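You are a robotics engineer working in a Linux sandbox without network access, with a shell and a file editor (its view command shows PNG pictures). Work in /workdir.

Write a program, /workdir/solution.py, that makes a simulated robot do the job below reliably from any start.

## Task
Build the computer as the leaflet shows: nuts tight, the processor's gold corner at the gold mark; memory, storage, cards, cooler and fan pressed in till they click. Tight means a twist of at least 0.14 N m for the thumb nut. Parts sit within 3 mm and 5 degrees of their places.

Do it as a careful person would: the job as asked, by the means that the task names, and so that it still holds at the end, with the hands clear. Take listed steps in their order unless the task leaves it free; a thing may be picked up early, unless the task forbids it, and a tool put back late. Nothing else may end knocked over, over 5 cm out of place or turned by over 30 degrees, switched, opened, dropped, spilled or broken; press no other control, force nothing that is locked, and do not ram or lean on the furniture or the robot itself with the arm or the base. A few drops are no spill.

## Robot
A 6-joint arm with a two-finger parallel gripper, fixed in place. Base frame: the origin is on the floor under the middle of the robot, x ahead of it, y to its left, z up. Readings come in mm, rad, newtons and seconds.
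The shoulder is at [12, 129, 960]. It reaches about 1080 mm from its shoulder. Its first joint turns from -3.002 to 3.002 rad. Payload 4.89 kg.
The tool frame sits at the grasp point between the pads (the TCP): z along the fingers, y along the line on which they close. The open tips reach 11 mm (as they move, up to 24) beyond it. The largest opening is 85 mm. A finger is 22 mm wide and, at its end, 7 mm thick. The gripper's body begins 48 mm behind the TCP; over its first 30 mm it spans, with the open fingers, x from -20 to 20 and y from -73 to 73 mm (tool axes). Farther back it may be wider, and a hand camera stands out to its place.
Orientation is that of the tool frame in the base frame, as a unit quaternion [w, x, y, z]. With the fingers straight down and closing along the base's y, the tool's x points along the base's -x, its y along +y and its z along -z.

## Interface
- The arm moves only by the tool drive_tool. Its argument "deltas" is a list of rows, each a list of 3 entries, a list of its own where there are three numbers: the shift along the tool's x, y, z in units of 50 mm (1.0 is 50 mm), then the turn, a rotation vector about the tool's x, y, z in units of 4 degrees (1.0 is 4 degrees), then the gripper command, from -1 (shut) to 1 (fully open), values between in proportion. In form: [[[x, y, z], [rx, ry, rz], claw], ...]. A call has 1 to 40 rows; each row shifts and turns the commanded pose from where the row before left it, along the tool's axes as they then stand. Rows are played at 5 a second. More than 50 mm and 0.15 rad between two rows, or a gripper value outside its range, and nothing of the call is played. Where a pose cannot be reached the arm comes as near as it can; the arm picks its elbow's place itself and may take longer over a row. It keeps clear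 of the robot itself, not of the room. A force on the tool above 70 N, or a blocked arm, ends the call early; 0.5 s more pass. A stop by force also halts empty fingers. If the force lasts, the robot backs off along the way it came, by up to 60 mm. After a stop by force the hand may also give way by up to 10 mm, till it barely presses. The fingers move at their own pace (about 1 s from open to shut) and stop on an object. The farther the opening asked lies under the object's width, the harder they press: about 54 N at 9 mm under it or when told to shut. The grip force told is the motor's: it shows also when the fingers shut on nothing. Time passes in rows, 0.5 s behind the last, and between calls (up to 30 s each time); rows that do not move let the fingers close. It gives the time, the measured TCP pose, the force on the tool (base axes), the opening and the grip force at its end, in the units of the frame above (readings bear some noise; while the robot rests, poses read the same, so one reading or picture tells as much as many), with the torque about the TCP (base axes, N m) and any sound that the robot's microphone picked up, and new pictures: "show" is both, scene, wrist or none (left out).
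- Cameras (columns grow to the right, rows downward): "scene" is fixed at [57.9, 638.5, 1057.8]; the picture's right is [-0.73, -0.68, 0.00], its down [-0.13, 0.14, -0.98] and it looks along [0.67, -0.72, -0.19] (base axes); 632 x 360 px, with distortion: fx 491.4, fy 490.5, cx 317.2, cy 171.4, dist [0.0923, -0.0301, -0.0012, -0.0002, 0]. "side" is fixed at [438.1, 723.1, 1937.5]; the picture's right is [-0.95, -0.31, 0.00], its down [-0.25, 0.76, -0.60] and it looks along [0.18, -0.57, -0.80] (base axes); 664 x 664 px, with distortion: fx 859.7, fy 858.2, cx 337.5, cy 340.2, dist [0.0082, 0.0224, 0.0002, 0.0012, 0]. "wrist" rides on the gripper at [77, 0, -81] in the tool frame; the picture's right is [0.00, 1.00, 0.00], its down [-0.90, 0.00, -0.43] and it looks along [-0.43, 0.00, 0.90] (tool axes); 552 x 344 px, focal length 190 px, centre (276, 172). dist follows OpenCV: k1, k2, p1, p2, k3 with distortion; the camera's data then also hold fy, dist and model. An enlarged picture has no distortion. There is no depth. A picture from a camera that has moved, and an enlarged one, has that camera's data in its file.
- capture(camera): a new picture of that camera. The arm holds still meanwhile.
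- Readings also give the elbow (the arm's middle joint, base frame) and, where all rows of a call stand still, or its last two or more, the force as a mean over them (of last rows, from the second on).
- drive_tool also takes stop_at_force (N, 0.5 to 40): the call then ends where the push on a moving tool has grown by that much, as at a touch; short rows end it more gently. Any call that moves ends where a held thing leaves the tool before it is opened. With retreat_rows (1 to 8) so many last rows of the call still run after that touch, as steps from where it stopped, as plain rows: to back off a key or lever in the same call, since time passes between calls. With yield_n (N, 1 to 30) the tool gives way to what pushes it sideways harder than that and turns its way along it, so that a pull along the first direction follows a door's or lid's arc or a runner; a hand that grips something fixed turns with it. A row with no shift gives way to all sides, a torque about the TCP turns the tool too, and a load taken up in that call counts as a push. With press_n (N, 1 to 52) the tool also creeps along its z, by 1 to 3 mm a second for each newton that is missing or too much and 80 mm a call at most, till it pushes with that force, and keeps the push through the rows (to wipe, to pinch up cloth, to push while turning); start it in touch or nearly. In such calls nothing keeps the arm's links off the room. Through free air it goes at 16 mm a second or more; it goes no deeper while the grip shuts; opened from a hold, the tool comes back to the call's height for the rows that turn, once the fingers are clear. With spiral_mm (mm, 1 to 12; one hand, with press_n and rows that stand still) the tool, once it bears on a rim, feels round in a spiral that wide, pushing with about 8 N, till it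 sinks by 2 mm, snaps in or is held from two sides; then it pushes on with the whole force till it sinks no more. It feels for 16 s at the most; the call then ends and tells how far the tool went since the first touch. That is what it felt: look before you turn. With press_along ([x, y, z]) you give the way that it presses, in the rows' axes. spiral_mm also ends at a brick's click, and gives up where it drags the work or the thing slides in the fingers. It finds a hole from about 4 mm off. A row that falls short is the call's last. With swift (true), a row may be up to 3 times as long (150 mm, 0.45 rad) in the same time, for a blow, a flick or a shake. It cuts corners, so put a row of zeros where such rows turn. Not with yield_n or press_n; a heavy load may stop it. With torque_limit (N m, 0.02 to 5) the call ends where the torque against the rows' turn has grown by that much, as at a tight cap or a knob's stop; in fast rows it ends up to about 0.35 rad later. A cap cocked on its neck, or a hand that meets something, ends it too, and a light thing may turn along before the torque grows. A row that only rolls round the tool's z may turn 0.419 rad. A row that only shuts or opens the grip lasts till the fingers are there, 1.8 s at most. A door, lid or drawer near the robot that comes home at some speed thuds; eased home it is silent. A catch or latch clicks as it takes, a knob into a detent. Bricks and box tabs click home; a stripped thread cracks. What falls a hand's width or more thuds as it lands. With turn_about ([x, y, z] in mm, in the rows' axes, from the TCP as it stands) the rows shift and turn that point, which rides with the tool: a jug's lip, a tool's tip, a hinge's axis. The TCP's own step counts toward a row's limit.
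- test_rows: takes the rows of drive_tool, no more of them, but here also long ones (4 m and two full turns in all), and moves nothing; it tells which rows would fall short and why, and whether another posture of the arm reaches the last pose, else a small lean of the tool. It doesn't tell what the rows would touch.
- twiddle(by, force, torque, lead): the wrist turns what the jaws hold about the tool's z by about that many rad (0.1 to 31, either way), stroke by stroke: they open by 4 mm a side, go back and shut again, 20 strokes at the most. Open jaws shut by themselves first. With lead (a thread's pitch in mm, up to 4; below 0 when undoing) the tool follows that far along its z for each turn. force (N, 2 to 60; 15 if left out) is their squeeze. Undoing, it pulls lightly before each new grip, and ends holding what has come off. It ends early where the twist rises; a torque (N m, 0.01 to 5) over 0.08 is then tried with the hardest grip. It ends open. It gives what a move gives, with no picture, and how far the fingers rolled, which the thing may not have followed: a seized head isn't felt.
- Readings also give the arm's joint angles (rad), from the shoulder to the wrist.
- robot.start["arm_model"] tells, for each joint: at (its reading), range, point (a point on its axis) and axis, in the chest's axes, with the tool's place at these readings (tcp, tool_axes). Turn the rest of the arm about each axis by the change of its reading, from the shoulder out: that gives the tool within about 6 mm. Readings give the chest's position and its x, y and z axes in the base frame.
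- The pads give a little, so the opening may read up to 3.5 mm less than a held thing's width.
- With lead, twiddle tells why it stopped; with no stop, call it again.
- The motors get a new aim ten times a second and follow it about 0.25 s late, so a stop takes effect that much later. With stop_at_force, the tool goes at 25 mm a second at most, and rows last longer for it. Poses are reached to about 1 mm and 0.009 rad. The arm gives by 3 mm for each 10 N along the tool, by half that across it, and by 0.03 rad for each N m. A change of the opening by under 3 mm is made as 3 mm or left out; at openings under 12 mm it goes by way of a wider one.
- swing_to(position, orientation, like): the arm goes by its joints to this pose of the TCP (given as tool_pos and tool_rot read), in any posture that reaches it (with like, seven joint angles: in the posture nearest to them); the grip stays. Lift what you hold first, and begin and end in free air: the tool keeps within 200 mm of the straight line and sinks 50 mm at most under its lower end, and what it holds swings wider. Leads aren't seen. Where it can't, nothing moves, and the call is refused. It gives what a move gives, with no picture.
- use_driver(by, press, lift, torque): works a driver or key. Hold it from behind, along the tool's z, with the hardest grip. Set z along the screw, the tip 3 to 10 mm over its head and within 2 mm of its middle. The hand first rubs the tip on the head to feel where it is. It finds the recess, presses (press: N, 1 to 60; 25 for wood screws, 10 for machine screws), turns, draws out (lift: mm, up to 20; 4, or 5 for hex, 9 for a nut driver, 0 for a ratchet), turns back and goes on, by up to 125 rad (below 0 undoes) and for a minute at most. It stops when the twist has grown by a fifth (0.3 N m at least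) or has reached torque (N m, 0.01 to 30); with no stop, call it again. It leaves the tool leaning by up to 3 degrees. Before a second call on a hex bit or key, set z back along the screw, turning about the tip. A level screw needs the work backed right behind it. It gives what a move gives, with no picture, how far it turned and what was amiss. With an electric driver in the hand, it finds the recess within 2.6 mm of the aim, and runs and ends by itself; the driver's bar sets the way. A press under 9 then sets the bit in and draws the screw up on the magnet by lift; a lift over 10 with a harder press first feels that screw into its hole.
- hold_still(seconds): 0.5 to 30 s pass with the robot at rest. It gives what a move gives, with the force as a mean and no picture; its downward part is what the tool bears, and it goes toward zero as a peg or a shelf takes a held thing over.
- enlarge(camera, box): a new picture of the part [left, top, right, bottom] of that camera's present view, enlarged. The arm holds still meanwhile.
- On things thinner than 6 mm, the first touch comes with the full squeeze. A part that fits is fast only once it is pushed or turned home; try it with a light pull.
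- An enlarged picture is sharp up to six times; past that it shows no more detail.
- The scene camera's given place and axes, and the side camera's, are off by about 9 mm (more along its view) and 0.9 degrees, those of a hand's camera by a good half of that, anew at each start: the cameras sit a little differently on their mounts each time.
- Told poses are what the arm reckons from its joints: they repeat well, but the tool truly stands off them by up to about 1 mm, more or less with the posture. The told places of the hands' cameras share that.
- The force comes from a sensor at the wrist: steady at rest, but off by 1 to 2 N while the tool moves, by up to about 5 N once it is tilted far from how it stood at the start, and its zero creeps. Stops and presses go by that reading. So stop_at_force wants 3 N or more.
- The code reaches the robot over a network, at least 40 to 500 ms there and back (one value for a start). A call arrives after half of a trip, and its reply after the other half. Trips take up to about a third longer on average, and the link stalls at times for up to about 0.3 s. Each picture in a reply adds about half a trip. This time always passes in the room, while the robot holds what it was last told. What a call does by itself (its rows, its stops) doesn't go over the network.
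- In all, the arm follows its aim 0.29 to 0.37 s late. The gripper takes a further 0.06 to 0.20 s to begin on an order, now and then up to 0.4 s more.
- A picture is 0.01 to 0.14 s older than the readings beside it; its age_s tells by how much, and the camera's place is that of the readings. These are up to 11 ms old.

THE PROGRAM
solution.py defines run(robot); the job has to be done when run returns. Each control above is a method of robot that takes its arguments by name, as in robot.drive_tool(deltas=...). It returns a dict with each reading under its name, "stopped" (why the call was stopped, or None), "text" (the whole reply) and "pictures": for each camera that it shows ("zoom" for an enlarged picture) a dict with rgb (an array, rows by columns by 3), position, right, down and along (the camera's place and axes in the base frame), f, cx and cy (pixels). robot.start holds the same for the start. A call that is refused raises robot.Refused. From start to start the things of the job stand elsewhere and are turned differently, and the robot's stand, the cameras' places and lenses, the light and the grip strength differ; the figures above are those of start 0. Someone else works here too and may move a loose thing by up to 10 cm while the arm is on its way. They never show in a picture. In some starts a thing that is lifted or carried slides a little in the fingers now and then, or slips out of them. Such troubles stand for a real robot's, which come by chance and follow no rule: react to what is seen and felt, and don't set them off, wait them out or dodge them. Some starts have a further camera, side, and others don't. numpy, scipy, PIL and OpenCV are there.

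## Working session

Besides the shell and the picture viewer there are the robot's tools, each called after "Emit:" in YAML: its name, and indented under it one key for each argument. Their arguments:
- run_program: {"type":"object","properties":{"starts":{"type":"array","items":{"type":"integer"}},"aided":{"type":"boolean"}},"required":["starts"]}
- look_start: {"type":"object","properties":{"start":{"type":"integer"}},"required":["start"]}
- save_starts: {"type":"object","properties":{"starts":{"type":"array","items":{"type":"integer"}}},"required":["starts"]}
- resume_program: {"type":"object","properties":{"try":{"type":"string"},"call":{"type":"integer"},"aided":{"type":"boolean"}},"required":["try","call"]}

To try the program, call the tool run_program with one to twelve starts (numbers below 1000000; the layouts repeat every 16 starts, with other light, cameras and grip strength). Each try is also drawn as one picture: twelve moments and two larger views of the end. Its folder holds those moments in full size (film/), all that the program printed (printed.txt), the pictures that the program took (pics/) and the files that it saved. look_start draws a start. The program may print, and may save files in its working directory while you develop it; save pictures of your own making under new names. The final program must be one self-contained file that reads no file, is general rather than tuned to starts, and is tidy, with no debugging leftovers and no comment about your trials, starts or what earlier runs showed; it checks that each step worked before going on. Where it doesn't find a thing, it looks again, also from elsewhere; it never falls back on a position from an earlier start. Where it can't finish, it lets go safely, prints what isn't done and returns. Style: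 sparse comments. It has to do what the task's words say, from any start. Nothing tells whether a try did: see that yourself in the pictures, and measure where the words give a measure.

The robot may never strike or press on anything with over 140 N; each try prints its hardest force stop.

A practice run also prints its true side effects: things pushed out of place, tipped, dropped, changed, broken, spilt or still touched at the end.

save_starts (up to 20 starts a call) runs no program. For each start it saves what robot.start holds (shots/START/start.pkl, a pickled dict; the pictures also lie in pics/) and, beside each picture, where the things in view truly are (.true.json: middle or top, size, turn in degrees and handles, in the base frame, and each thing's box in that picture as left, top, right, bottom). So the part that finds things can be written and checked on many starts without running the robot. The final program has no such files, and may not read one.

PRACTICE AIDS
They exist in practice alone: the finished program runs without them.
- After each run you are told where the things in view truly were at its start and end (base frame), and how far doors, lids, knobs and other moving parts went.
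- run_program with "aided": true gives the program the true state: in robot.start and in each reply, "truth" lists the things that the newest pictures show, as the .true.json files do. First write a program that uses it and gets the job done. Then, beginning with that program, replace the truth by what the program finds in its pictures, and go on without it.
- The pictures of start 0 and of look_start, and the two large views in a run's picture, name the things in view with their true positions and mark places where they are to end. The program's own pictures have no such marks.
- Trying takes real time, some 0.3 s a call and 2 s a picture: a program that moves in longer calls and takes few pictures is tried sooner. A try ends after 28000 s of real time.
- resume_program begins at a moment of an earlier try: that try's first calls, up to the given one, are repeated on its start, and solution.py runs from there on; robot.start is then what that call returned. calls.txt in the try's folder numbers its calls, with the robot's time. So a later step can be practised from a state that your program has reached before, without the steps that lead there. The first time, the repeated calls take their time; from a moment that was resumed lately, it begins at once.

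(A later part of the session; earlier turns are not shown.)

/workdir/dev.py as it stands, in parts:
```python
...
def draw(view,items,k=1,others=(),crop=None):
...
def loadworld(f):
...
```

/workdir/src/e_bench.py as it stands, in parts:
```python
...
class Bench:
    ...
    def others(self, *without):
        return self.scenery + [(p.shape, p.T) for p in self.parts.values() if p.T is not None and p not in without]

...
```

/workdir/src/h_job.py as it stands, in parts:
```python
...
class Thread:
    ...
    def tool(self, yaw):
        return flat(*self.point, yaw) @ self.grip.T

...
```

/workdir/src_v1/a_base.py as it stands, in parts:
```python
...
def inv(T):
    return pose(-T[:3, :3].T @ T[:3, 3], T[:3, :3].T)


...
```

```bash
cd /workdir; cat > hv.py <<'E'
from dev import *
def held_sheet(files,out='/tmp/a.png',nominal=True,k=1.2):
    rows=[]
    for f in files:
        b,views,part=loadworld(f); H=inv(b.grasp.T) if nominal else b.hold
        ims=[draw(v,[(part.shape,v.tool@H)],k,b.bench.others(part)) for v in views]
        h=max(i.shape[0] for i in ims); ims=[np.pad(i,((0,h-i.shape[0]),(0,0),(0,0))) for i in ims]; rows.append(np.hstack(ims))
    w=max(r.shape[1] for r in rows); Image.fromarray(np.vstack([np.pad(r,((0,0),(0,w-r.shape[1]),(0,0))) for r in rows])).save(out)
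if __name__=='__main__': held_sheet(sys.argv[1:])
E
python3 hv.py runs/022_start44/h1791.pkl runs/022_start41/h417.pkl
```

```text
(no output)
```

View /tmp/a.png

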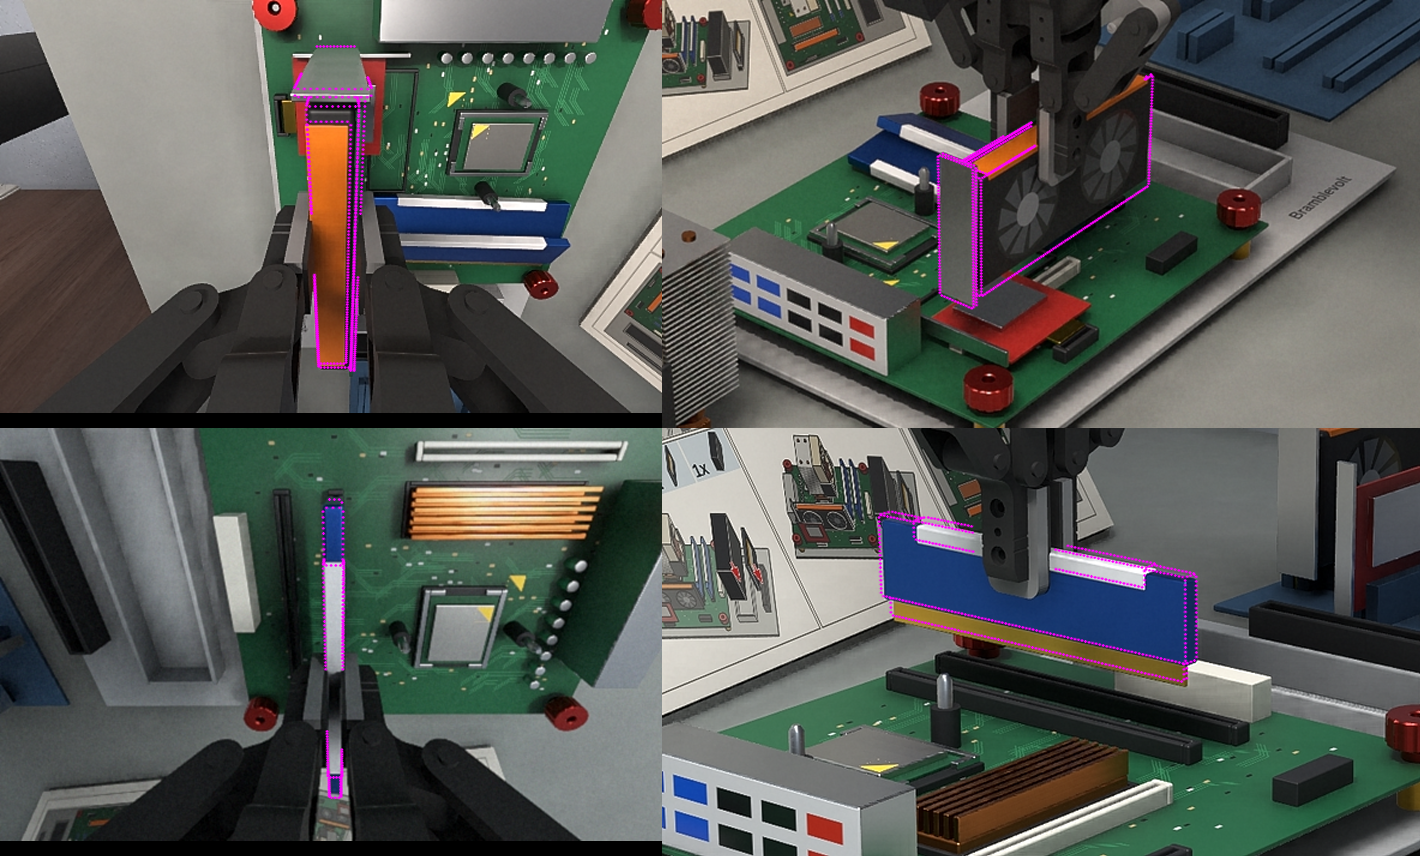

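```bash
cd /workdir; wc -l src/*; cat src/a_base.py src/d_arm.py
```

```text
    87 src/a_base.py
   395 src/b_vision.py
   237 src/c_parts.py
   305 src/d_arm.py
   215 src/e_bench.py
   188 src/f_grips.py
   390 src/g_hands.py
   391 src/h_job.py
    63 src/z_dev.py
  2271 total
"""Builds the computer of the leaflet. Lengths are in mm, angles in rad, poses are 4x4 matrices."""
import copy
import functools

import cv2
import numpy as np
from scipy.spatial.transform import Rotation

X, Y, Z = np.eye(3)
DEG = np.pi / 180


class Failed(Exception):
    """A step that could not be done."""


class Lost(Failed):
    """The held part has left the jaws."""


def unit(v):
    return v / np.linalg.norm(v, axis=-1, keepdims=True)


def cross(a, b):
    return np.array([a[1] * b[2] - a[2] * b[1], a[2] * b[0] - a[0] * b[2], a[0] * b[1] - a[1] * b[0]])


def pose(p=(0, 0, 0), rotation=None):
    T = np.eye(4)
    T[:3, 3] = p
    if rotation is not None:
        T[:3, :3] = rotation
    return T


def shift(x=0.0, y=0.0, z=0.0):
    return pose((x, y, z))


def turn(axis, angle=1.0):
    return pose(rotation=Rotation.from_rotvec(np.asarray(axis, float) * angle).as_matrix())


def flat(x, y, z, yaw):
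    return shift(x, y, z) @ turn(Z, yaw)


def inv(T):
    return pose(-T[:3, :3].T @ T[:3, 3], T[:3, :3].T)


def apply(T, points):
    return np.asarray(points, float) @ T[:3, :3].T + T[:3, 3]


def nudge(six):
    return pose(six[:3], Rotation.from_rotvec(six[3:]).as_matrix())


def as_six(T):
    return np.r_[T[:3, 3], Rotation.from_matrix(T[:3, :3]).as_rotvec()]


def yaw_of(T):
    return np.arctan2(T[1, 0], T[0, 0])


def wrap(angle, period=2 * np.pi):
    return (angle + period / 2) % period - period / 2


def gap(A, B):
    """Distance and angle between two poses."""
    d = as_six(inv(A) @ B)
    return np.linalg.norm(d[:3]), np.linalg.norm(d[3:])


def raised(T, height):
    return shift(z=height) @ T


def blend(A, B, t):
    rotation = A[:3, :3] @ Rotation.from_rotvec(as_six(inv(A) @ B)[3:] * t).as_matrix()
    return pose(A[:3, 3] * (1 - t) + B[:3, 3] * t, rotation)


# ---------------------------------------------------------------- the arm

CAMERA = pose((77.1, 0, -81.7), [[0, -0.90288, -0.42989], [1, 0, 0], [0, -0.42989, 0.90288]])
DOWN = pose(rotation=np.diag([-1.0, 1, -1]))
SHOULDER = np.array([60.0, 0, 960])
UPPER_ARM, FOREARM, WRIST_SIDE, WRIST_AHEAD, WRIST_TO_TCP = 425.0, 392.0, 134.0, 100.0, 242.0
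UPPER_ARM_SIDE, PEDESTAL_ROOM = 138.0, 335.0
FULL_OPEN = 85.0
GIVE = 0.15


def hand(yaw, tilt=0.0):
    """The tool's turn with the camera looking toward yaw and the fingers leaning that way by tilt."""
    return turn(Z, yaw) @ turn(Y, -tilt) @ DOWN


def bearing(point):
    return np.arctan2(point[1] - SHOULDER[1], point[0] - SHOULDER[0])


def tip_reach(width):
    return np.interp(width, (0, 15, 25, 40, 55, 70, 85.3), (24.3, 24.6, 24.3, 23.0, 20.4, 16.5, 11.1))


@functools.lru_cache(None)
def hand_shape(width):
    s, half, tip = Shape(), width / 2, tip_reach(width)
    bent = 0.8 * (1 - width / FULL_OPEN)
    knuckle = 37 + 31.5 * np.cos(bent) + 4 * np.sin(bent), -93 + 31.5 * np.sin(bent) - 4 * np.cos(bent)
    joint = half + 32, tip - 49
    middle = (joint[0] + knuckle[0]) / 2, (joint[1] + knuckle[1]) / 2
    for x, inner, outer, back, front in (
            (6, half, half + 7.3, tip - 38, tip), (9.3, half, half + 7.3, tip - 38, tip - 1.7),
            (11, half, half + 7.3, tip - 38, tip - 5), (7.5, half + 7, half + 14.5, tip - 42, tip - 6),
            (14, half + 1, half + 20, tip - 50, tip - 37), (19.5, half + 1, joint[0], tip - 60, tip - 42)):
        s.solid(-x, x, inner, outer, back, front).solid(-x, x, -outer, -inner, back, front)
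    for y, back, front in ((max(joint[0], middle[0]), middle[1], -48),
                           (max(knuckle[0], middle[0]), knuckle[1] - 7, min(middle[1] + 5, -48))):
        s.solid(-20, 20, -y, y, back, front)
    s.solid(-39, 39, -28, 28, -290, -88).solid(-28, 28, -42, 42, -290, -70)
    return s.solid(-57, -28, -25, 25, -135, -80)


CAMERA_BODY = Shape().solid(63, 102, -17, 17, -123, -77).solid(30, 70, -8, 8, -138, -105)


def posture(T):
    """Joint angles, spare reach, and the points along the arm for a tool pose; None if out of reach."""
    z = T[:3, 2]
    wrist = T[:3, 3] - WRIST_TO_TCP * z - SHOULDER
    radius = np.hypot(*wrist[:2])
    if radius < 2 * WRIST_SIDE:
        return None
    pan = np.arctan2(wrist[1], wrist[0]) - np.arcsin(WRIST_SIDE / radius)
    out, left = np.array([np.cos(pan), np.sin(pan), 0]), np.array([-np.sin(pan), np.cos(pan), 0])
    if abs(z @ left) > 0.93:
        return None
    ahead = unit(cross(z, left))
    inner = wrist - WRIST_AHEAD * ahead - WRIST_SIDE * left
    span = np.linalg.norm(inner)
    spare = UPPER_ARM + FOREARM - span
    if spare < 1 or span < 200 or (inner[2] < -50 and inner @ out < PEDESTAL_ROOM):
        return None
    bend = np.arccos((span ** 2 - UPPER_ARM ** 2 - FOREARM ** 2) / (2 * UPPER_ARM * FOREARM))
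    lift = np.arctan2(inner @ out, inner[2]) - np.arctan2(FOREARM * np.sin(bend), UPPER_ARM + FOREARM * np.cos(bend))
    pitch = lift + bend + np.arctan2(ahead[2], ahead @ out)
    roll = np.arctan2(T[:3, 1] @ ahead, T[:3, 1] @ cross(ahead, z))
    if not -1.0 < pitch < 4.65:
        return None
    elbow = UPPER_ARM * (np.sin(lift) * out + np.cos(lift) * Z)
    joints = np.array([pan, lift, bend, pitch, np.arccos(z @ left), roll])
    points = [UPPER_ARM_SIDE * left, elbow + UPPER_ARM_SIDE * left, elbow, inner, inner + WRIST_SIDE * left, wrist]
    return joints, spare, SHOULDER + np.array(points)


def tool_pose(joints):
    pan, lift, bend, pitch, swing, roll = joints
    out, left = np.array([np.cos(pan), np.sin(pan), 0]), np.array([-np.sin(pan), np.cos(pan), 0])
    upper, fore = (np.sin(a) * out + np.cos(a) * Z for a in (lift, lift + bend))
    ahead = np.cos(pitch - lift - bend) * out + np.sin(pitch - lift - bend) * Z
    z = np.cos(swing) * left + np.sin(swing) * cross(left, ahead)
    y = np.sin(roll) * ahead + np.cos(roll) * cross(ahead, z)
    wrist = SHOULDER + UPPER_ARM * upper + FOREARM * fore + WRIST_SIDE * left + WRIST_AHEAD * ahead
    return pose(wrist + WRIST_TO_TCP * z, np.stack([cross(y, z), y, z], 1))


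def between(A, B, step=44.0, angle=0.13):
    """Poses on the straight line from A to B, without A."""
    distance, turned = gap(A, B)
    count = max(1, int(np.ceil(max(distance / step, turned / angle))))
    return [blend(A, B, t) for t in np.arange(1, count + 1) / count]


def polyline(*poses, step=44.0, angle=0.13):
    return [T for A, B in zip(poses, poses[1:]) if not np.allclose(A, B) for T in between(A, B, step, angle)]


def sweep(A, B, step):
    """Poses from A to B with all joints turning evenly."""
    a, b = posture(A)[0], posture(B)[0]
    coarse = [tool_pose(a + t * (b - a)) for t in np.linspace(0, 1, 7)]
    count = 1 + int(6 * max(np.max(np.divide(gap(P, Q), (step, 0.12))) for P, Q in zip(coarse, coarse[1:])))
    return [tool_pose(a + t * (b - a)) for t in np.arange(1, count + 1) / count]


def followable(path):
    """Whether the arm reaches all these poses without unwinding its wrist on the way."""
    postures = [posture(T) for T in path]
    if any(found is None for found in postures):
        return False
    rolls = np.array([found[0][5] for found in postures])
    return np.abs(rolls).max() < 3.03 and np.abs(np.diff(rolls)).max(initial=0) < 1


def lifted(T, height=0.0, least=0):
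    """T raised by height, and drawn in toward the robot by least; then moved in, out or up as its reach needs."""
    inward = -unit((T[:3, 3] - SHOULDER) * (1, 1, 0))
    for more in range(0, 300, 4):
        for way in (inward, Z, -inward):
            up = shift(*(inward * least + way * more + Z * height)) @ T
            found = posture(up)
            if found is not None and found[1] >= 3:
                return up
    raise Failed('a place is out of reach')


def hand_boxes(T, width):
    return np.concatenate([hand_shape(round(width)).boxes(T), CAMERA_BODY.boxes(T)])


def robot_boxes(T, width):
    points = (posture(T) or posture(lifted(T)))[2]
    links = []
    for a, b, radius in zip(points, points[1:], (62, 62, 48, 48, 48)):
        along = unit(b - a)
        across = unit(cross(along, (0.1, 0.2, 1)))
        links.append([(a + b) / 2, along, across, cross(along, across), (np.linalg.norm(b - a) / 2 + 45, radius, radius)])
    return np.concatenate([hand_boxes(T, width), links])


def robot_screens(T, width):
    return [(Shape().solid(*np.c_[-box[4] - 1, box[4] + 1].ravel()), pose(box[0], box[1:4].T))
            for box in robot_boxes(T, width)]


def lowest(boxes):
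    return (boxes[:, 0, 2] - np.abs(boxes[:, 1:4, 2] * boxes[:, 4]).sum(1)).min()


def clearance(A, B, most=30.0):
    """A lower bound of the distance between two sets of boxes, negative where they overlap."""
    offset = B[None, :, 0] - A[:, None, 0]
    outside = np.maximum(np.abs(np.einsum('abk,bjk->abj', offset, B[:, 1:4])) - B[:, 4], 0)
    i, j = np.nonzero(np.linalg.norm(outside, axis=2) < most + np.linalg.norm(A[:, 4], axis=1)[:, None])
    if not len(i):
        return most
    a, b = A[i, 1:4], B[j, 1:4]
    crossed = np.cross(a[:, :, None], b[:, None]).reshape(-1, 9, 3)
    axes = np.concatenate([a, b, crossed / (np.linalg.norm(crossed, axis=2, keepdims=True) + 1e-9)], 1)
    spans = np.concatenate([a * A[i, 4, :, None], b * B[j, 4, :, None]], 1)
    apart = np.abs(axes @ offset[i, j, :, None])[..., 0] - np.abs(axes @ spans.transpose(0, 2, 1)).sum(2)
    return min(most, np.where(np.abs(axes).sum(2) > 0.5, apart, -np.inf).max(1).min())


class Camera:
    """A camera's lens as told, and the corrections found for its place (mount) and its colour cast (white)."""

    def __init__(self, name, picture):
        self.name, self.told, self.size = name, camera_pose(picture), np.array(picture['rgb'].shape[1::-1], float)
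        self.f, self.centre = picture['f'], np.array([picture['cx'], picture['cy']])
        self.distortion = picture.get('dist', (0, 0))[:2]
        self.mount, self.white = np.eye(4), np.ones(3)

    def frame(self, told, points, margin, most):
        """The zoom and the middle of a picture that holds these points with a margin around them."""
        local = apply(inv(told @ self.mount), points)
        depth = np.maximum(local[:, 2:], 20)
        slope = local[:, :2] / depth
        spread = np.minimum((slope ** 2).sum(1, keepdims=True), 1)
        uv = self.f * slope * (1 + self.distortion[0] * spread + self.distortion[1] * spread ** 2) + self.centre
        border = self.f * margin / depth
        low, high = np.maximum((uv - border).min(0), 0), np.minimum((uv + border).max(0), self.size)
        return min(most, *(self.size / np.maximum(high - low, 1))), (low + high) / 2

    def balance(self, views):
        white = np.median([view.rgb[::4, ::4] for view in views], axis=(0, 1, 2))
        self.white[:] = white / white.mean()


class Arm:
    """Tracks the commanded pose (aim) beside the measured one (at), and counts the catches heard to hold."""

    def __init__(self, robot):
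        self.robot = robot
        pictures = robot.start['pictures']
        pictures = {**pictures, **LENSES}  # dev
        self.wrist, self.scene = Camera('wrist', pictures['wrist']), Camera('scene', pictures['scene'])
        self.caught, self.settled, self.least_width = 0, 1, 0
        self.read(robot.start)
        self.aim, self.opening = self.at.copy(), FULL_OPEN

    def read(self, reply):
        w, x, y, z = reply['tool_rot']
        self.at = pose(reply['tool_pos'], Rotation.from_quat([x, y, z, w]).as_matrix())
        self.width, self.text, self.stopped = reply['width'], reply['text'], reply['stopped']
        self.force, self.torque = np.array(reply.get('mean force', reply['ft_force'])), np.array(reply['wrist_torque'])
        self.grip_force = reply['grip_force']  # dev
        self.listen(reply)

    def listen(self, reply):
        for line in reply['text'].splitlines():
            if line.startswith('heard'):
                self.caught += line.count('snap') - line.count('pop')

    def play(self, path, **options):
        """Drives through the poses; False if something stopped it."""
        for first in range(0, len(path), 40):
            part = [self.aim] + path[first:first + 40]
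            steps = [as_six(inv(A) @ B) for A, B in zip(part, part[1:])]
            claw = float(np.clip(2 * self.opening / FULL_OPEN - 1, -1, 1))
            rows = [[(s[:3] / 50).tolist(), (s[3:] / (4 * DEG)).tolist(), claw] for s in steps]
            try:
                self.read(self.robot.drive_tool(deltas=rows, **options))
            except self.robot.Refused as refusal:
                raise Failed(f'a move was refused: {refusal}') from None
            log('play', self, part, options)  # dev
            self.aim = part[-1]
            short = bool(self.stopped) or 'out of reach' in self.text
            if short or 'press_n' in options:
                self.aim, self.settled = self.at.copy(), 0
            if "on the row's line" in self.text:
                fine = [T for A, B in zip(part, part[1:]) for T in between(A, B, 0.2, 0.002)]
                self.aim = min(fine, key=lambda T: np.dot(gap(T, self.at), (1, 30)))
            if self.least_width > 0 and (self.width < self.least_width or 'left the tool' in self.text):
                raise Lost('it slipped from the fingers')
            if short:
                return False
        return True

    def line(self, *targets, step=44.0, angle=0.13, rest=0, **options):
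        return self.play(polyline(self.aim, *targets, step=step, angle=angle) + [targets[-1]] * rest, **options)

    def glide(self, path):
        """A move through free air that ends at rest. Where it ends tells what the arm truly aims at."""
        goal = path[-1]
        for _ in range(3):
            if not self.play(path + [goal]):
                raise Failed('the arm was stopped on its way')
            distance, angle = gap(self.at, goal)
            off = distance > 1.8 or angle > 0.018
            self.settled = 1 if off else min(self.settled + 1, 4)
            self.aim = blend(self.aim, self.at, 1 / self.settled)
            if not off:
                break
            path = between(self.aim, goal)

    def move(self, *targets, step=44.0):
        self.glide(polyline(self.aim, *targets, step=step) or [self.aim])

    def push(self, force, rows, sideways=(0, 0, 0), **options):
        """Pushes straight down till the wrist reads that force, and meanwhile shifts sideways."""
        path = [shift(*np.multiply(sideways, (k + 1) / rows)) @ self.aim for k in range(rows)]
        self.play(path, press_n=float(np.clip(force, 1, 52)), press_along=(-self.aim[2, :3]).tolist(), **options)

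    def press(self, force, idle):
        """Brings the downward push to that force and gives way to side loads; idle is the reading in free air."""
        more, along = idle[2] + force - self.force[2], self.aim[:3, 2]
        side = (self.force - idle) * (1, 1, 0)
        side *= min(1, np.linalg.norm(side) / 4)
        self.push(idle[2] + force, 2 + int(abs(more) / 6), GIVE * (side - more * along[2] * along * (1, 1, 0)))

    def ease(self, idle):
        for _ in range(3):
            if self.force[2] > max(1, idle[2] + 1) + 2.5:
                self.press(1, idle)

    def grip(self, opening):
        self.opening = float(np.clip(opening, 0, FULL_OPEN))
        self.play([self.aim] * 2)

    def shoot(self, camera, zoom, at):
        half = camera.size / 2 / max(zoom, 1.01)
        at = np.clip(at, half, camera.size - half)
        reply = self.robot.enlarge(camera=camera.name, box=np.r_[at - half, at + half].tolist())
        self.listen(reply)
        return reply['pictures']['zoom']

    def look(self, zoom=1.0, at=(0, 0)):
        """A picture from the hand's camera, enlarged about a pixel."""
        screens = [(hand_shape(round(self.width)), self.at)]
        view = View(self.shoot(self.wrist, zoom, at), self.at, screens, self.wrist.mount, self.wrist.white)
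        log('look', self, view)  # dev
        return view

    def look_at(self, points, margin=8.0):
        return self.look(*self.wrist.frame(self.at @ CAMERA, points, margin, 5))

    def watch(self, points, margin):
        """A picture of these points from the fixed camera, with a mount of its own."""
        picture = self.shoot(self.scene, *self.scene.frame(self.scene.told, points, margin, 6))
        view = View(picture, self.at, robot_screens(self.at, self.width), self.scene.mount.copy(), self.scene.white)
        log('look', self, view, True)  # dev
        return view
```

```bash
cd /workdir; cat src/c_parts.py
```

```text
# ---------------------------------------------------------------- the parts

STUDS = [(-99, -94), (99, -94), (99, 94), (-99, 94)]
TRAY_HEIGHT, STUD_TOP, SPACER_HEIGHT, BOARD_TOP, PAD_HEIGHT = 10.0, 27.5, 14.0, 1.6, 12.0
BAY, DRIVE_SLOT = (152.5, 0), (207.6, 0)
SOCKET, STORAGE_FRAME, LONG_SLOT, SHORT_SLOT = (-20, 35), (-25, -31.2), (-29.8, -56.3), (-39.9, -97.3)
MEMORY_SLOTS = [(50.3, 25.8), (75.3, 25.8)]
RACK_SLOTS = {'memory stick 1': (0, -68, 64, 0.9, 7), 'memory stick 2': (0, -28, 64, 0.9, 7),
              'network card': (-65, 18, 20, 1, 16), 'graphics card': (-15, 73, 42, 1, 7),
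              'drive': (40, 18, 50, 3.7, 15)}
RACK_PLACES = {name: (x, y, 0) for name, (x, y, *_) in RACK_SLOTS.items()}


def tray_shape():
    s = Shape(3).rect(-117.5, 226.6, -113, 113, 0).solid(-117.5, 226.6, -113, 113, -TRAY_HEIGHT, 0)
    for x, y in STUDS:
        s.rod(x, y, 1, STUD_TOP - 2, 2.4).solid(x - 2, x + 2, y - 2, y + 2, 0, STUD_TOP)
    s.paint(PALE, (-80, 0, 80), (-90, 0, 90), 0).paint(DARK, (202.3, 213), (-40, -15, 15, 40), 18)
    return s.walls(*BAY, 20.7, 75.6, 2.9, 0, 16).walls(*DRIVE_SLOT, 4.1, 50.6, 2.5, 0, 18)


def rack_shape():
    s = Shape(3).rect(-95, 95, -85, 85, 0).solid(-95, 95, -85, 85, -3, 0).box(-60, 61, 58, 64.3, 0, 10, foot=False)
    for x, y, length, opening, height in RACK_SLOTS.values():
        for side in (-1, 1):
            s.box(x - length, x + length, *sorted((y + side * opening, y + side * (opening + 6))), 0, height, foot=False)
    return s.paint(BLUE, (-85, -40, 0, 40, 85), (-80, -48, -5, 40), 0)


def leaflet_shape():
    s = Shape(6).rect(-210, 210, 0, 310, 0).solid(-215, 215, -2, 325, -6, 0)
    return s.paint(PALE, (-206, 206), (20, 60, 120), 0).paint(PALE, np.linspace(-200, 200, 7), 4, 0)


def board_shape():
    s = Shape().rect(-110, 110, -105, 105, BOARD_TOP).solid(-110, 110, -105, 105, 0, BOARD_TOP)
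    for x, y in STUDS:
        s.circle((x, y, BOARD_TOP), 3.1)
    s.box(-109.1, -85.3, -44.7, 54.3, BOARD_TOP, 30.7).box(94.3, 105.4, -30, 30, BOARD_TOP, 15.1)
    s.box(36.3, 66, -92.3, -82.3, BOARD_TOP, 9)
    x, y = SOCKET
    s.box(x - 22.6, x + 22.6, y - 26.9, y + 26.9, BOARD_TOP, 4.2).rect(x - 17.1, x + 17.1, y - 20.6, y + 20.6, 4.7)
    s.rect(x - 5, x + 5, y - 6.1, y + 6.1, 4.7)
    for side in (-1, 1):
        s.box(*sorted((x + 19.3 * side, x + 22 * side)), y - 25.7, y + 25.7, 4.2, 6.6, foot=False)
        for end in (y - 25.7, y + 23):
            s.box(*sorted((x + 11.3 * side, x + 19.3 * side)), end, end + 2.7, 4.2, 6.6, foot=False)
        post = x + 34 * side
        s.drum(post, y, BOARD_TOP, 15, 4.9).rod(post, y, 15, 24, 2.5).solid(post - 2, post + 2, y - 2, y + 2, 15, 26)
    for k in range(8):
        s.circle((-74, 72 - 11 * k, 9.1), 2.9).solid(-76.3, -71.7, 69.7 - 11 * k, 74.3 - 11 * k, BOARD_TOP, 9.1)
    s.walls(*STORAGE_FRAME, 40.5, 11.5, 2, BOARD_TOP, 4)
    s.walls(*LONG_SLOT, 42.5, 1.3, 2.5, BOARD_TOP, 7.8).walls(*SHORT_SLOT, 10.4, 1.2, 2.4, BOARD_TOP, 7.8)
    for slot in MEMORY_SLOTS:
        s.walls(*slot, 1.1, 64.3, 2.5, BOARD_TOP, 8.1)
    s.paint(GOLD, (x - 11, x + 11), (y - 14, y + 14), 4.7).paint(PALE, 100, (-20, 0, 20), 15.1)
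    return s.paint(GREEN, (-70, 30, 90), (-75, -48, 100), BOARD_TOP)


def ring_shape(radius, foot, top, colour):
    s = Shape(1).drum(0, 0, foot, top, radius).circle((0, 0, top), 2.9).solid(-4, 4, -4, 4, 0, top)
    face, side = 0.35 * (radius + 2.9), 0.71 * radius
    return s.paint(colour, (-face, face), (-face, face), top).paint(colour, (-side, side), (-side, side), (7, 11))


def processor_shape():
    s = Shape(1).box(-18.6, 18.6, -22.5, 22.5, 0, 1.2).box(-15.5, 15.5, -18.2, 18.2, 1.2, 4.2)
    return s.paint(GREEN, (-12, 0, 12), (-20.6, 20.6), 1.2).paint(GOLD, (-13.5, -12), (-16, -14.5), 4.2)


def pad_shape():
    return Shape(1.5).box(-28, 28, -30.2, 30.2, 0, 1.8).paint(BLUE, (-25, 25), (-27, 0, 27), 1.8)


def storage_shape():
    s = Shape(2.5).box(-39.9, 39.9, -10.9, 10.9, 0, 6).paint(COPPER, (-35, -12, 12, 35), (-6, -2, 2, 6), 14)
    for y in range(-10, 11, 4):
        s.box(-39.9, 39.9, y - 1, y + 1, 6, 14, foot=False)
    return s


def memory_shape():
    s = Shape(1.5).box(-66.3, 66.3, -2.8, 2.8, 7, 35.5).box(-50, 50, -3.1, 3.1, 29.5, 36)
    s.paint(PALE, (-40, -20, 20, 40), 0, 36).paint(NAVY, (-58, 58), 0, 35.5).paint(PALE, (-40, 0, 40), (-3.1, 3.1), 33)
    s.paint(NAVY, (-60, -30, 0, 30, 60), (-2.8, 2.8), (12, 24))
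    return s.box(-64, 64, -0.7, 0.7, 0, 7)


def cooler_shape():
    s = Shape().box(-20, 20, -22, 22, 0, 5.8).box(-42, 42, -9, 9, 5.8, 8.7).box(-20, 20, -41.4, 41.4, 31.3, 105)
    s.box(20, 48.9, -43, 43, 26.8, 29.8).solid(-11, 11, -20, 20, 8.7, 31.3)
    for side in (-1, 1):
        s.circle((34 * side, 0, 5.8), 3.1).circle((34 * side, 0, 8.7), 3.1)
        s.box(20, 48.9, *sorted((40.5 * side, 43 * side)), 29.8, 64.3, foot=False)
        s.box(46.2, 48.9, *sorted((34.7 * side, 40.5 * side)), 29.8, 64.3, foot=False)
        s.circle((9, 28.5 * side, 105), 3).circle((-9, 28.5 * side, 105), 3)
    s.paint(COPPER, (-12, 0, 12), (-22, 22), 3).paint(COPPER, (-12, 12), (-14, 14), 0)
    s.paint(COPPER, (-9, 9), (-28.5, 28.5), 105)
    return s.paint(DARK, (27, 42), (-43, 43), (36, 58)).paint(DARK, 35, (-25, 0, 25), (26.8, 29.8))


def fan_shape():
    s = Shape().box(-12.5, 12.5, -39.7, 39.7, -39.7, 39.7)
    s.paint(BROWN, (-12.5, 12.5), (-14, 0, 14), (-14, 0, 14)).paint(PALE, (-12.5, 12.5), (-35, 35), (-35, 35))
    s.paint(PALE, 0, (-25, 25), (-39.7, 39.7)).paint(PALE, 0, (-39.7, 39.7), (-25, 25))
    return s.circle((-12.5, 0, 0), 37.7, Y, Z).circle((12.5, 0, 0), 37.7, Y, Z)


def graphics_shape():
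    s = Shape(1.5).box(-50, 85, -0.8, 0.8, 8, 68).box(-44.5, 81.5, -15.5, -0.8, 10, 68).rect(-40, 78, -15.4, -3, 68.2)
    s.paint(COPPER, (-30, 0, 30, 70), -9, 68.2).paint(DARK, (-40, 18, 77), -15.5, (16, 58))
    return s.box(-52, -50, -17.2, 1.5, 8, 77).box(-42, 42, -0.8, 0.8, 0, 8)


def network_shape():
    s = Shape(1).box(-35, 25, -0.8, 0.8, 8, 58).box(-20, 15, -3.8, -0.8, 25, 53)
    s.paint(RED, (-28, 20), (-0.8, 0.8), (20, 35, 50))
    return s.box(-37, -35, -5.8, 1.8, 8, 70).box(-10, 10, -0.8, 0.8, 0, 8)


def drive_shape():
    s = Shape(1.5).box(-49.8, 49.8, -3.5, 3.5, 0, 69.7)
    for y in (-3.5, 3.5):
        s.loop([(-35.3, y, 24.7), (35.3, y, 24.7), (35.3, y, 61.5), (-35.3, y, 61.5)])
    return s.paint(GOLD, (-25, 0, 25), (-3.5, 3.5), 57).paint(DARK, (-43, 43), (-3.5, 3.5), (30, 60))


def supply_shape():
    s = Shape().box(-19.7, 19.7, -74.8, 74.8, 0, 81.7).paint(DARK, (-12, 12), (-65, -22, 22, 65), 81.7)
    return s.paint(DARK, (-19.7, 19.7), (-65, 65), (15, 70)).paint(DARK, 0, (-74.8, 74.8), (15, 70))


UPRIGHT = np.eye(4)
OVER = turn(X, np.pi)
SIDES = [turn(X, side * 90 * DEG) for side in (-1, 1)]
END = turn(Y, 90 * DEG)
COOLER_SIDES = [turn(Y, -0.045) @ side for side in SIDES]


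class Part:
    """A thing on the bench. Rests are the turns in which it can lie. Each sign is a way it may be laid out: its turn,
    the point whose colour (cue) gives it away, and how far that point may be from the patch of colour, whose area
    lies within bounds. Fold is its symmetry about its own vertical, 0 if it is round."""

    def __init__(self, name, shape, fold, rests, cue=None, bounds=None, signs=()):
        self.name, self.shape, self.fold, self.rests = name, shape, fold, rests
        self.cue, self.bounds, self.signs = cue, bounds, signs
        self.kind = name.rstrip(' 1234')
        self.T, self.last, self.fixed, self.racked = None, None, False, False
        self.alike = [turn(Z, a) for a in np.linspace(0, 2 * np.pi, fold or 18, endpoint=False)]
        if self.kind == 'fan':
            self.alike = [half @ turn(X, k * np.pi / 2) for half in self.alike for k in range(4)]
        if self.kind == 'spacer':
            self.alike += [shift(z=SPACER_HEIGHT) @ OVER @ S for S in self.alike]

    @property
    def middle(self):
        return apply(self.T, self.shape.middle)

    @property
    def radius(self):
        return np.linalg.norm(self.shape.corners(UPRIGHT) - self.shape.middle, axis=1).max()

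    def yaws(self, rest, count):
        """Evenly spaced turns about the vertical, without those that leave it lying as before."""
        if not self.fold and abs(rest[2, 2]) > 0.99:
            return [0.0]
        twice = any(gap(pose(rotation=(rest @ S)[:3, :3]), turn(Z, np.pi) @ rest)[1] < 0.01 for S in self.alike)
        return np.arange(count // (1 + twice)) * 2 * np.pi / count

    def forget(self):
        self.T, self.last, self.racked = None, self.last if self.T is None else self.middle, False

    def resting(self, rest):
        """The pose in which it lies that way on the origin."""
        x, y, _ = apply(rest, self.shape.middle)
        return shift(-x, -y, -self.shape.corners(rest)[:, 2].min()) @ rest


def make_parts():
    parts = [
        Part('tray', tray_shape(), 1, [], BLACK, (1100, 6000), [(UPRIGHT, (*DRIVE_SLOT, 10), 12)]),
        Part('rack', rack_shape(), 1, [], BLUE, (15000, 60000), [(UPRIGHT, (0, 0, 0), 40)]),
        Part('mainboard', board_shape(), 1, [UPRIGHT], GOLD, (700, 3000), [(UPRIGHT, (*SOCKET, 4.7), 6)]),
        Part('pad', pad_shape(), 2, [], BLUE, (300, 8000), [(UPRIGHT, (0, 0, 2), 14)]),
        Part('processor', processor_shape(), 1, [UPRIGHT, OVER], GOLD, (15, 150), [(UPRIGHT, (-12.5, -15, 4.2), 5)]),
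        Part('storage module', storage_shape(), 2, [UPRIGHT, SIDES[0], OVER], COPPER, (900, 5000),
             [(UPRIGHT, (0, 0, 9), 14)]),
        Part('fan', fan_shape(), 2, [END, UPRIGHT], BROWN, (400, 8000),
             [(END, (-10, 0, 0), 16), (UPRIGHT, (0, 0, 0), 24)]),
        Part('power supply', supply_shape(), 2, [UPRIGHT, END, SIDES[0]], BLACK, (3000, 45000),
             [(UPRIGHT, (0, 0, 50), 50)]),
        Part('memory stick 1', memory_shape(), 2, SIDES[:1]),
        Part('memory stick 2', memory_shape(), 2, SIDES[:1]),
        Part('network card', network_shape(), 1, SIDES),
        Part('graphics card', graphics_shape(), 1, SIDES),
        Part('drive', drive_shape(), 2, SIDES[:1])]
    for k in range(1, 5):
        parts += [Part(f'nut {k}', ring_shape(10.4, 5.6, 14.8, RED), 0, [UPRIGHT, END, OVER], RED, (120, 1100),
                       [(UPRIGHT, (0, 0, 9), 8)]),
                  Part(f'spacer {k}', ring_shape(6.4, 0, SPACER_HEIGHT, GOLD), 0, [UPRIGHT, END], GOLD, (40, 600),
                       [(UPRIGHT, (0, 0, 8), 6)])]
    parts.append(Part('cooler', cooler_shape(), 1, [UPRIGHT, *COOLER_SIDES, END, turn(Y, -77 * DEG), OVER], COPPER,
                      (15, 4000), [(side, (0, 0, 10), 22) for side in COOLER_SIDES]
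                      + [(UPRIGHT, (9, 28.5, 105), 6), (UPRIGHT, (0, 0, 8), 22)]))
    return {part.name: part for part in parts}


class Seat:
    """Where a part belongs on its base. It meets its guides at depth above that, and is in them below inside.
    A tall part is slid to and fro to find a slot; one that has to pass close by its base is held aside till then."""

    def __init__(self, name, base, T, depth, inside, clicks=False, slot=False, aside=0.0):
        self.name, self.base, self.T, self.depth, self.inside = name, base, T, depth, inside
        self.clicks, self.slot, self.aside = clicks, slot, aside


def make_seats():
    """In the order of the leaflet."""
    across, board_level = 90 * DEG, SPACER_HEIGHT + BOARD_TOP
    seats = [Seat(f'spacer {k}', 'tray', shift(*stud), STUD_TOP, 3) for k, stud in enumerate(STUDS, 1)]
    seats.append(Seat('mainboard', 'tray', shift(z=SPACER_HEIGHT), STUD_TOP - SPACER_HEIGHT, 3))
    seats += [Seat(f'nut {k}', 'tray', shift(*stud, board_level), STUD_TOP - board_level, 8.5)
              for k, stud in enumerate(STUDS, 1)]
    seats.append(Seat('storage module', 'mainboard', shift(*STORAGE_FRAME, BOARD_TOP), 2.4, 2, clicks=True))
    seats.append(Seat('processor', 'mainboard', shift(*SOCKET, 4.6), 2.0, 1.3))
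    seats += [Seat(f'memory stick {k}', 'mainboard', flat(*slot, BOARD_TOP, across), 8.6, 3.4, clicks=True, slot=True)
              for k, slot in enumerate(MEMORY_SLOTS, 1)]
    return seats + [
        Seat('cooler', 'mainboard', shift(*SOCKET, 8.8), 13.4, 7, clicks=True),
        Seat('fan', 'cooler', shift(33.3, 0, 69.5), 35.5, 16, clicks=True, slot=True, aside=6),
        Seat('network card', 'mainboard', shift(*SHORT_SLOT, BOARD_TOP), 8.6, 3.8, clicks=True, slot=True),
        Seat('graphics card', 'mainboard', shift(*LONG_SLOT, BOARD_TOP), 8.6, 3.6, clicks=True, slot=True),
        Seat('drive', 'tray', flat(*DRIVE_SLOT, 0, across), 18.0, 2.5, slot=True),
        Seat('power supply', 'tray', shift(*BAY), 16.0, 3)]
```

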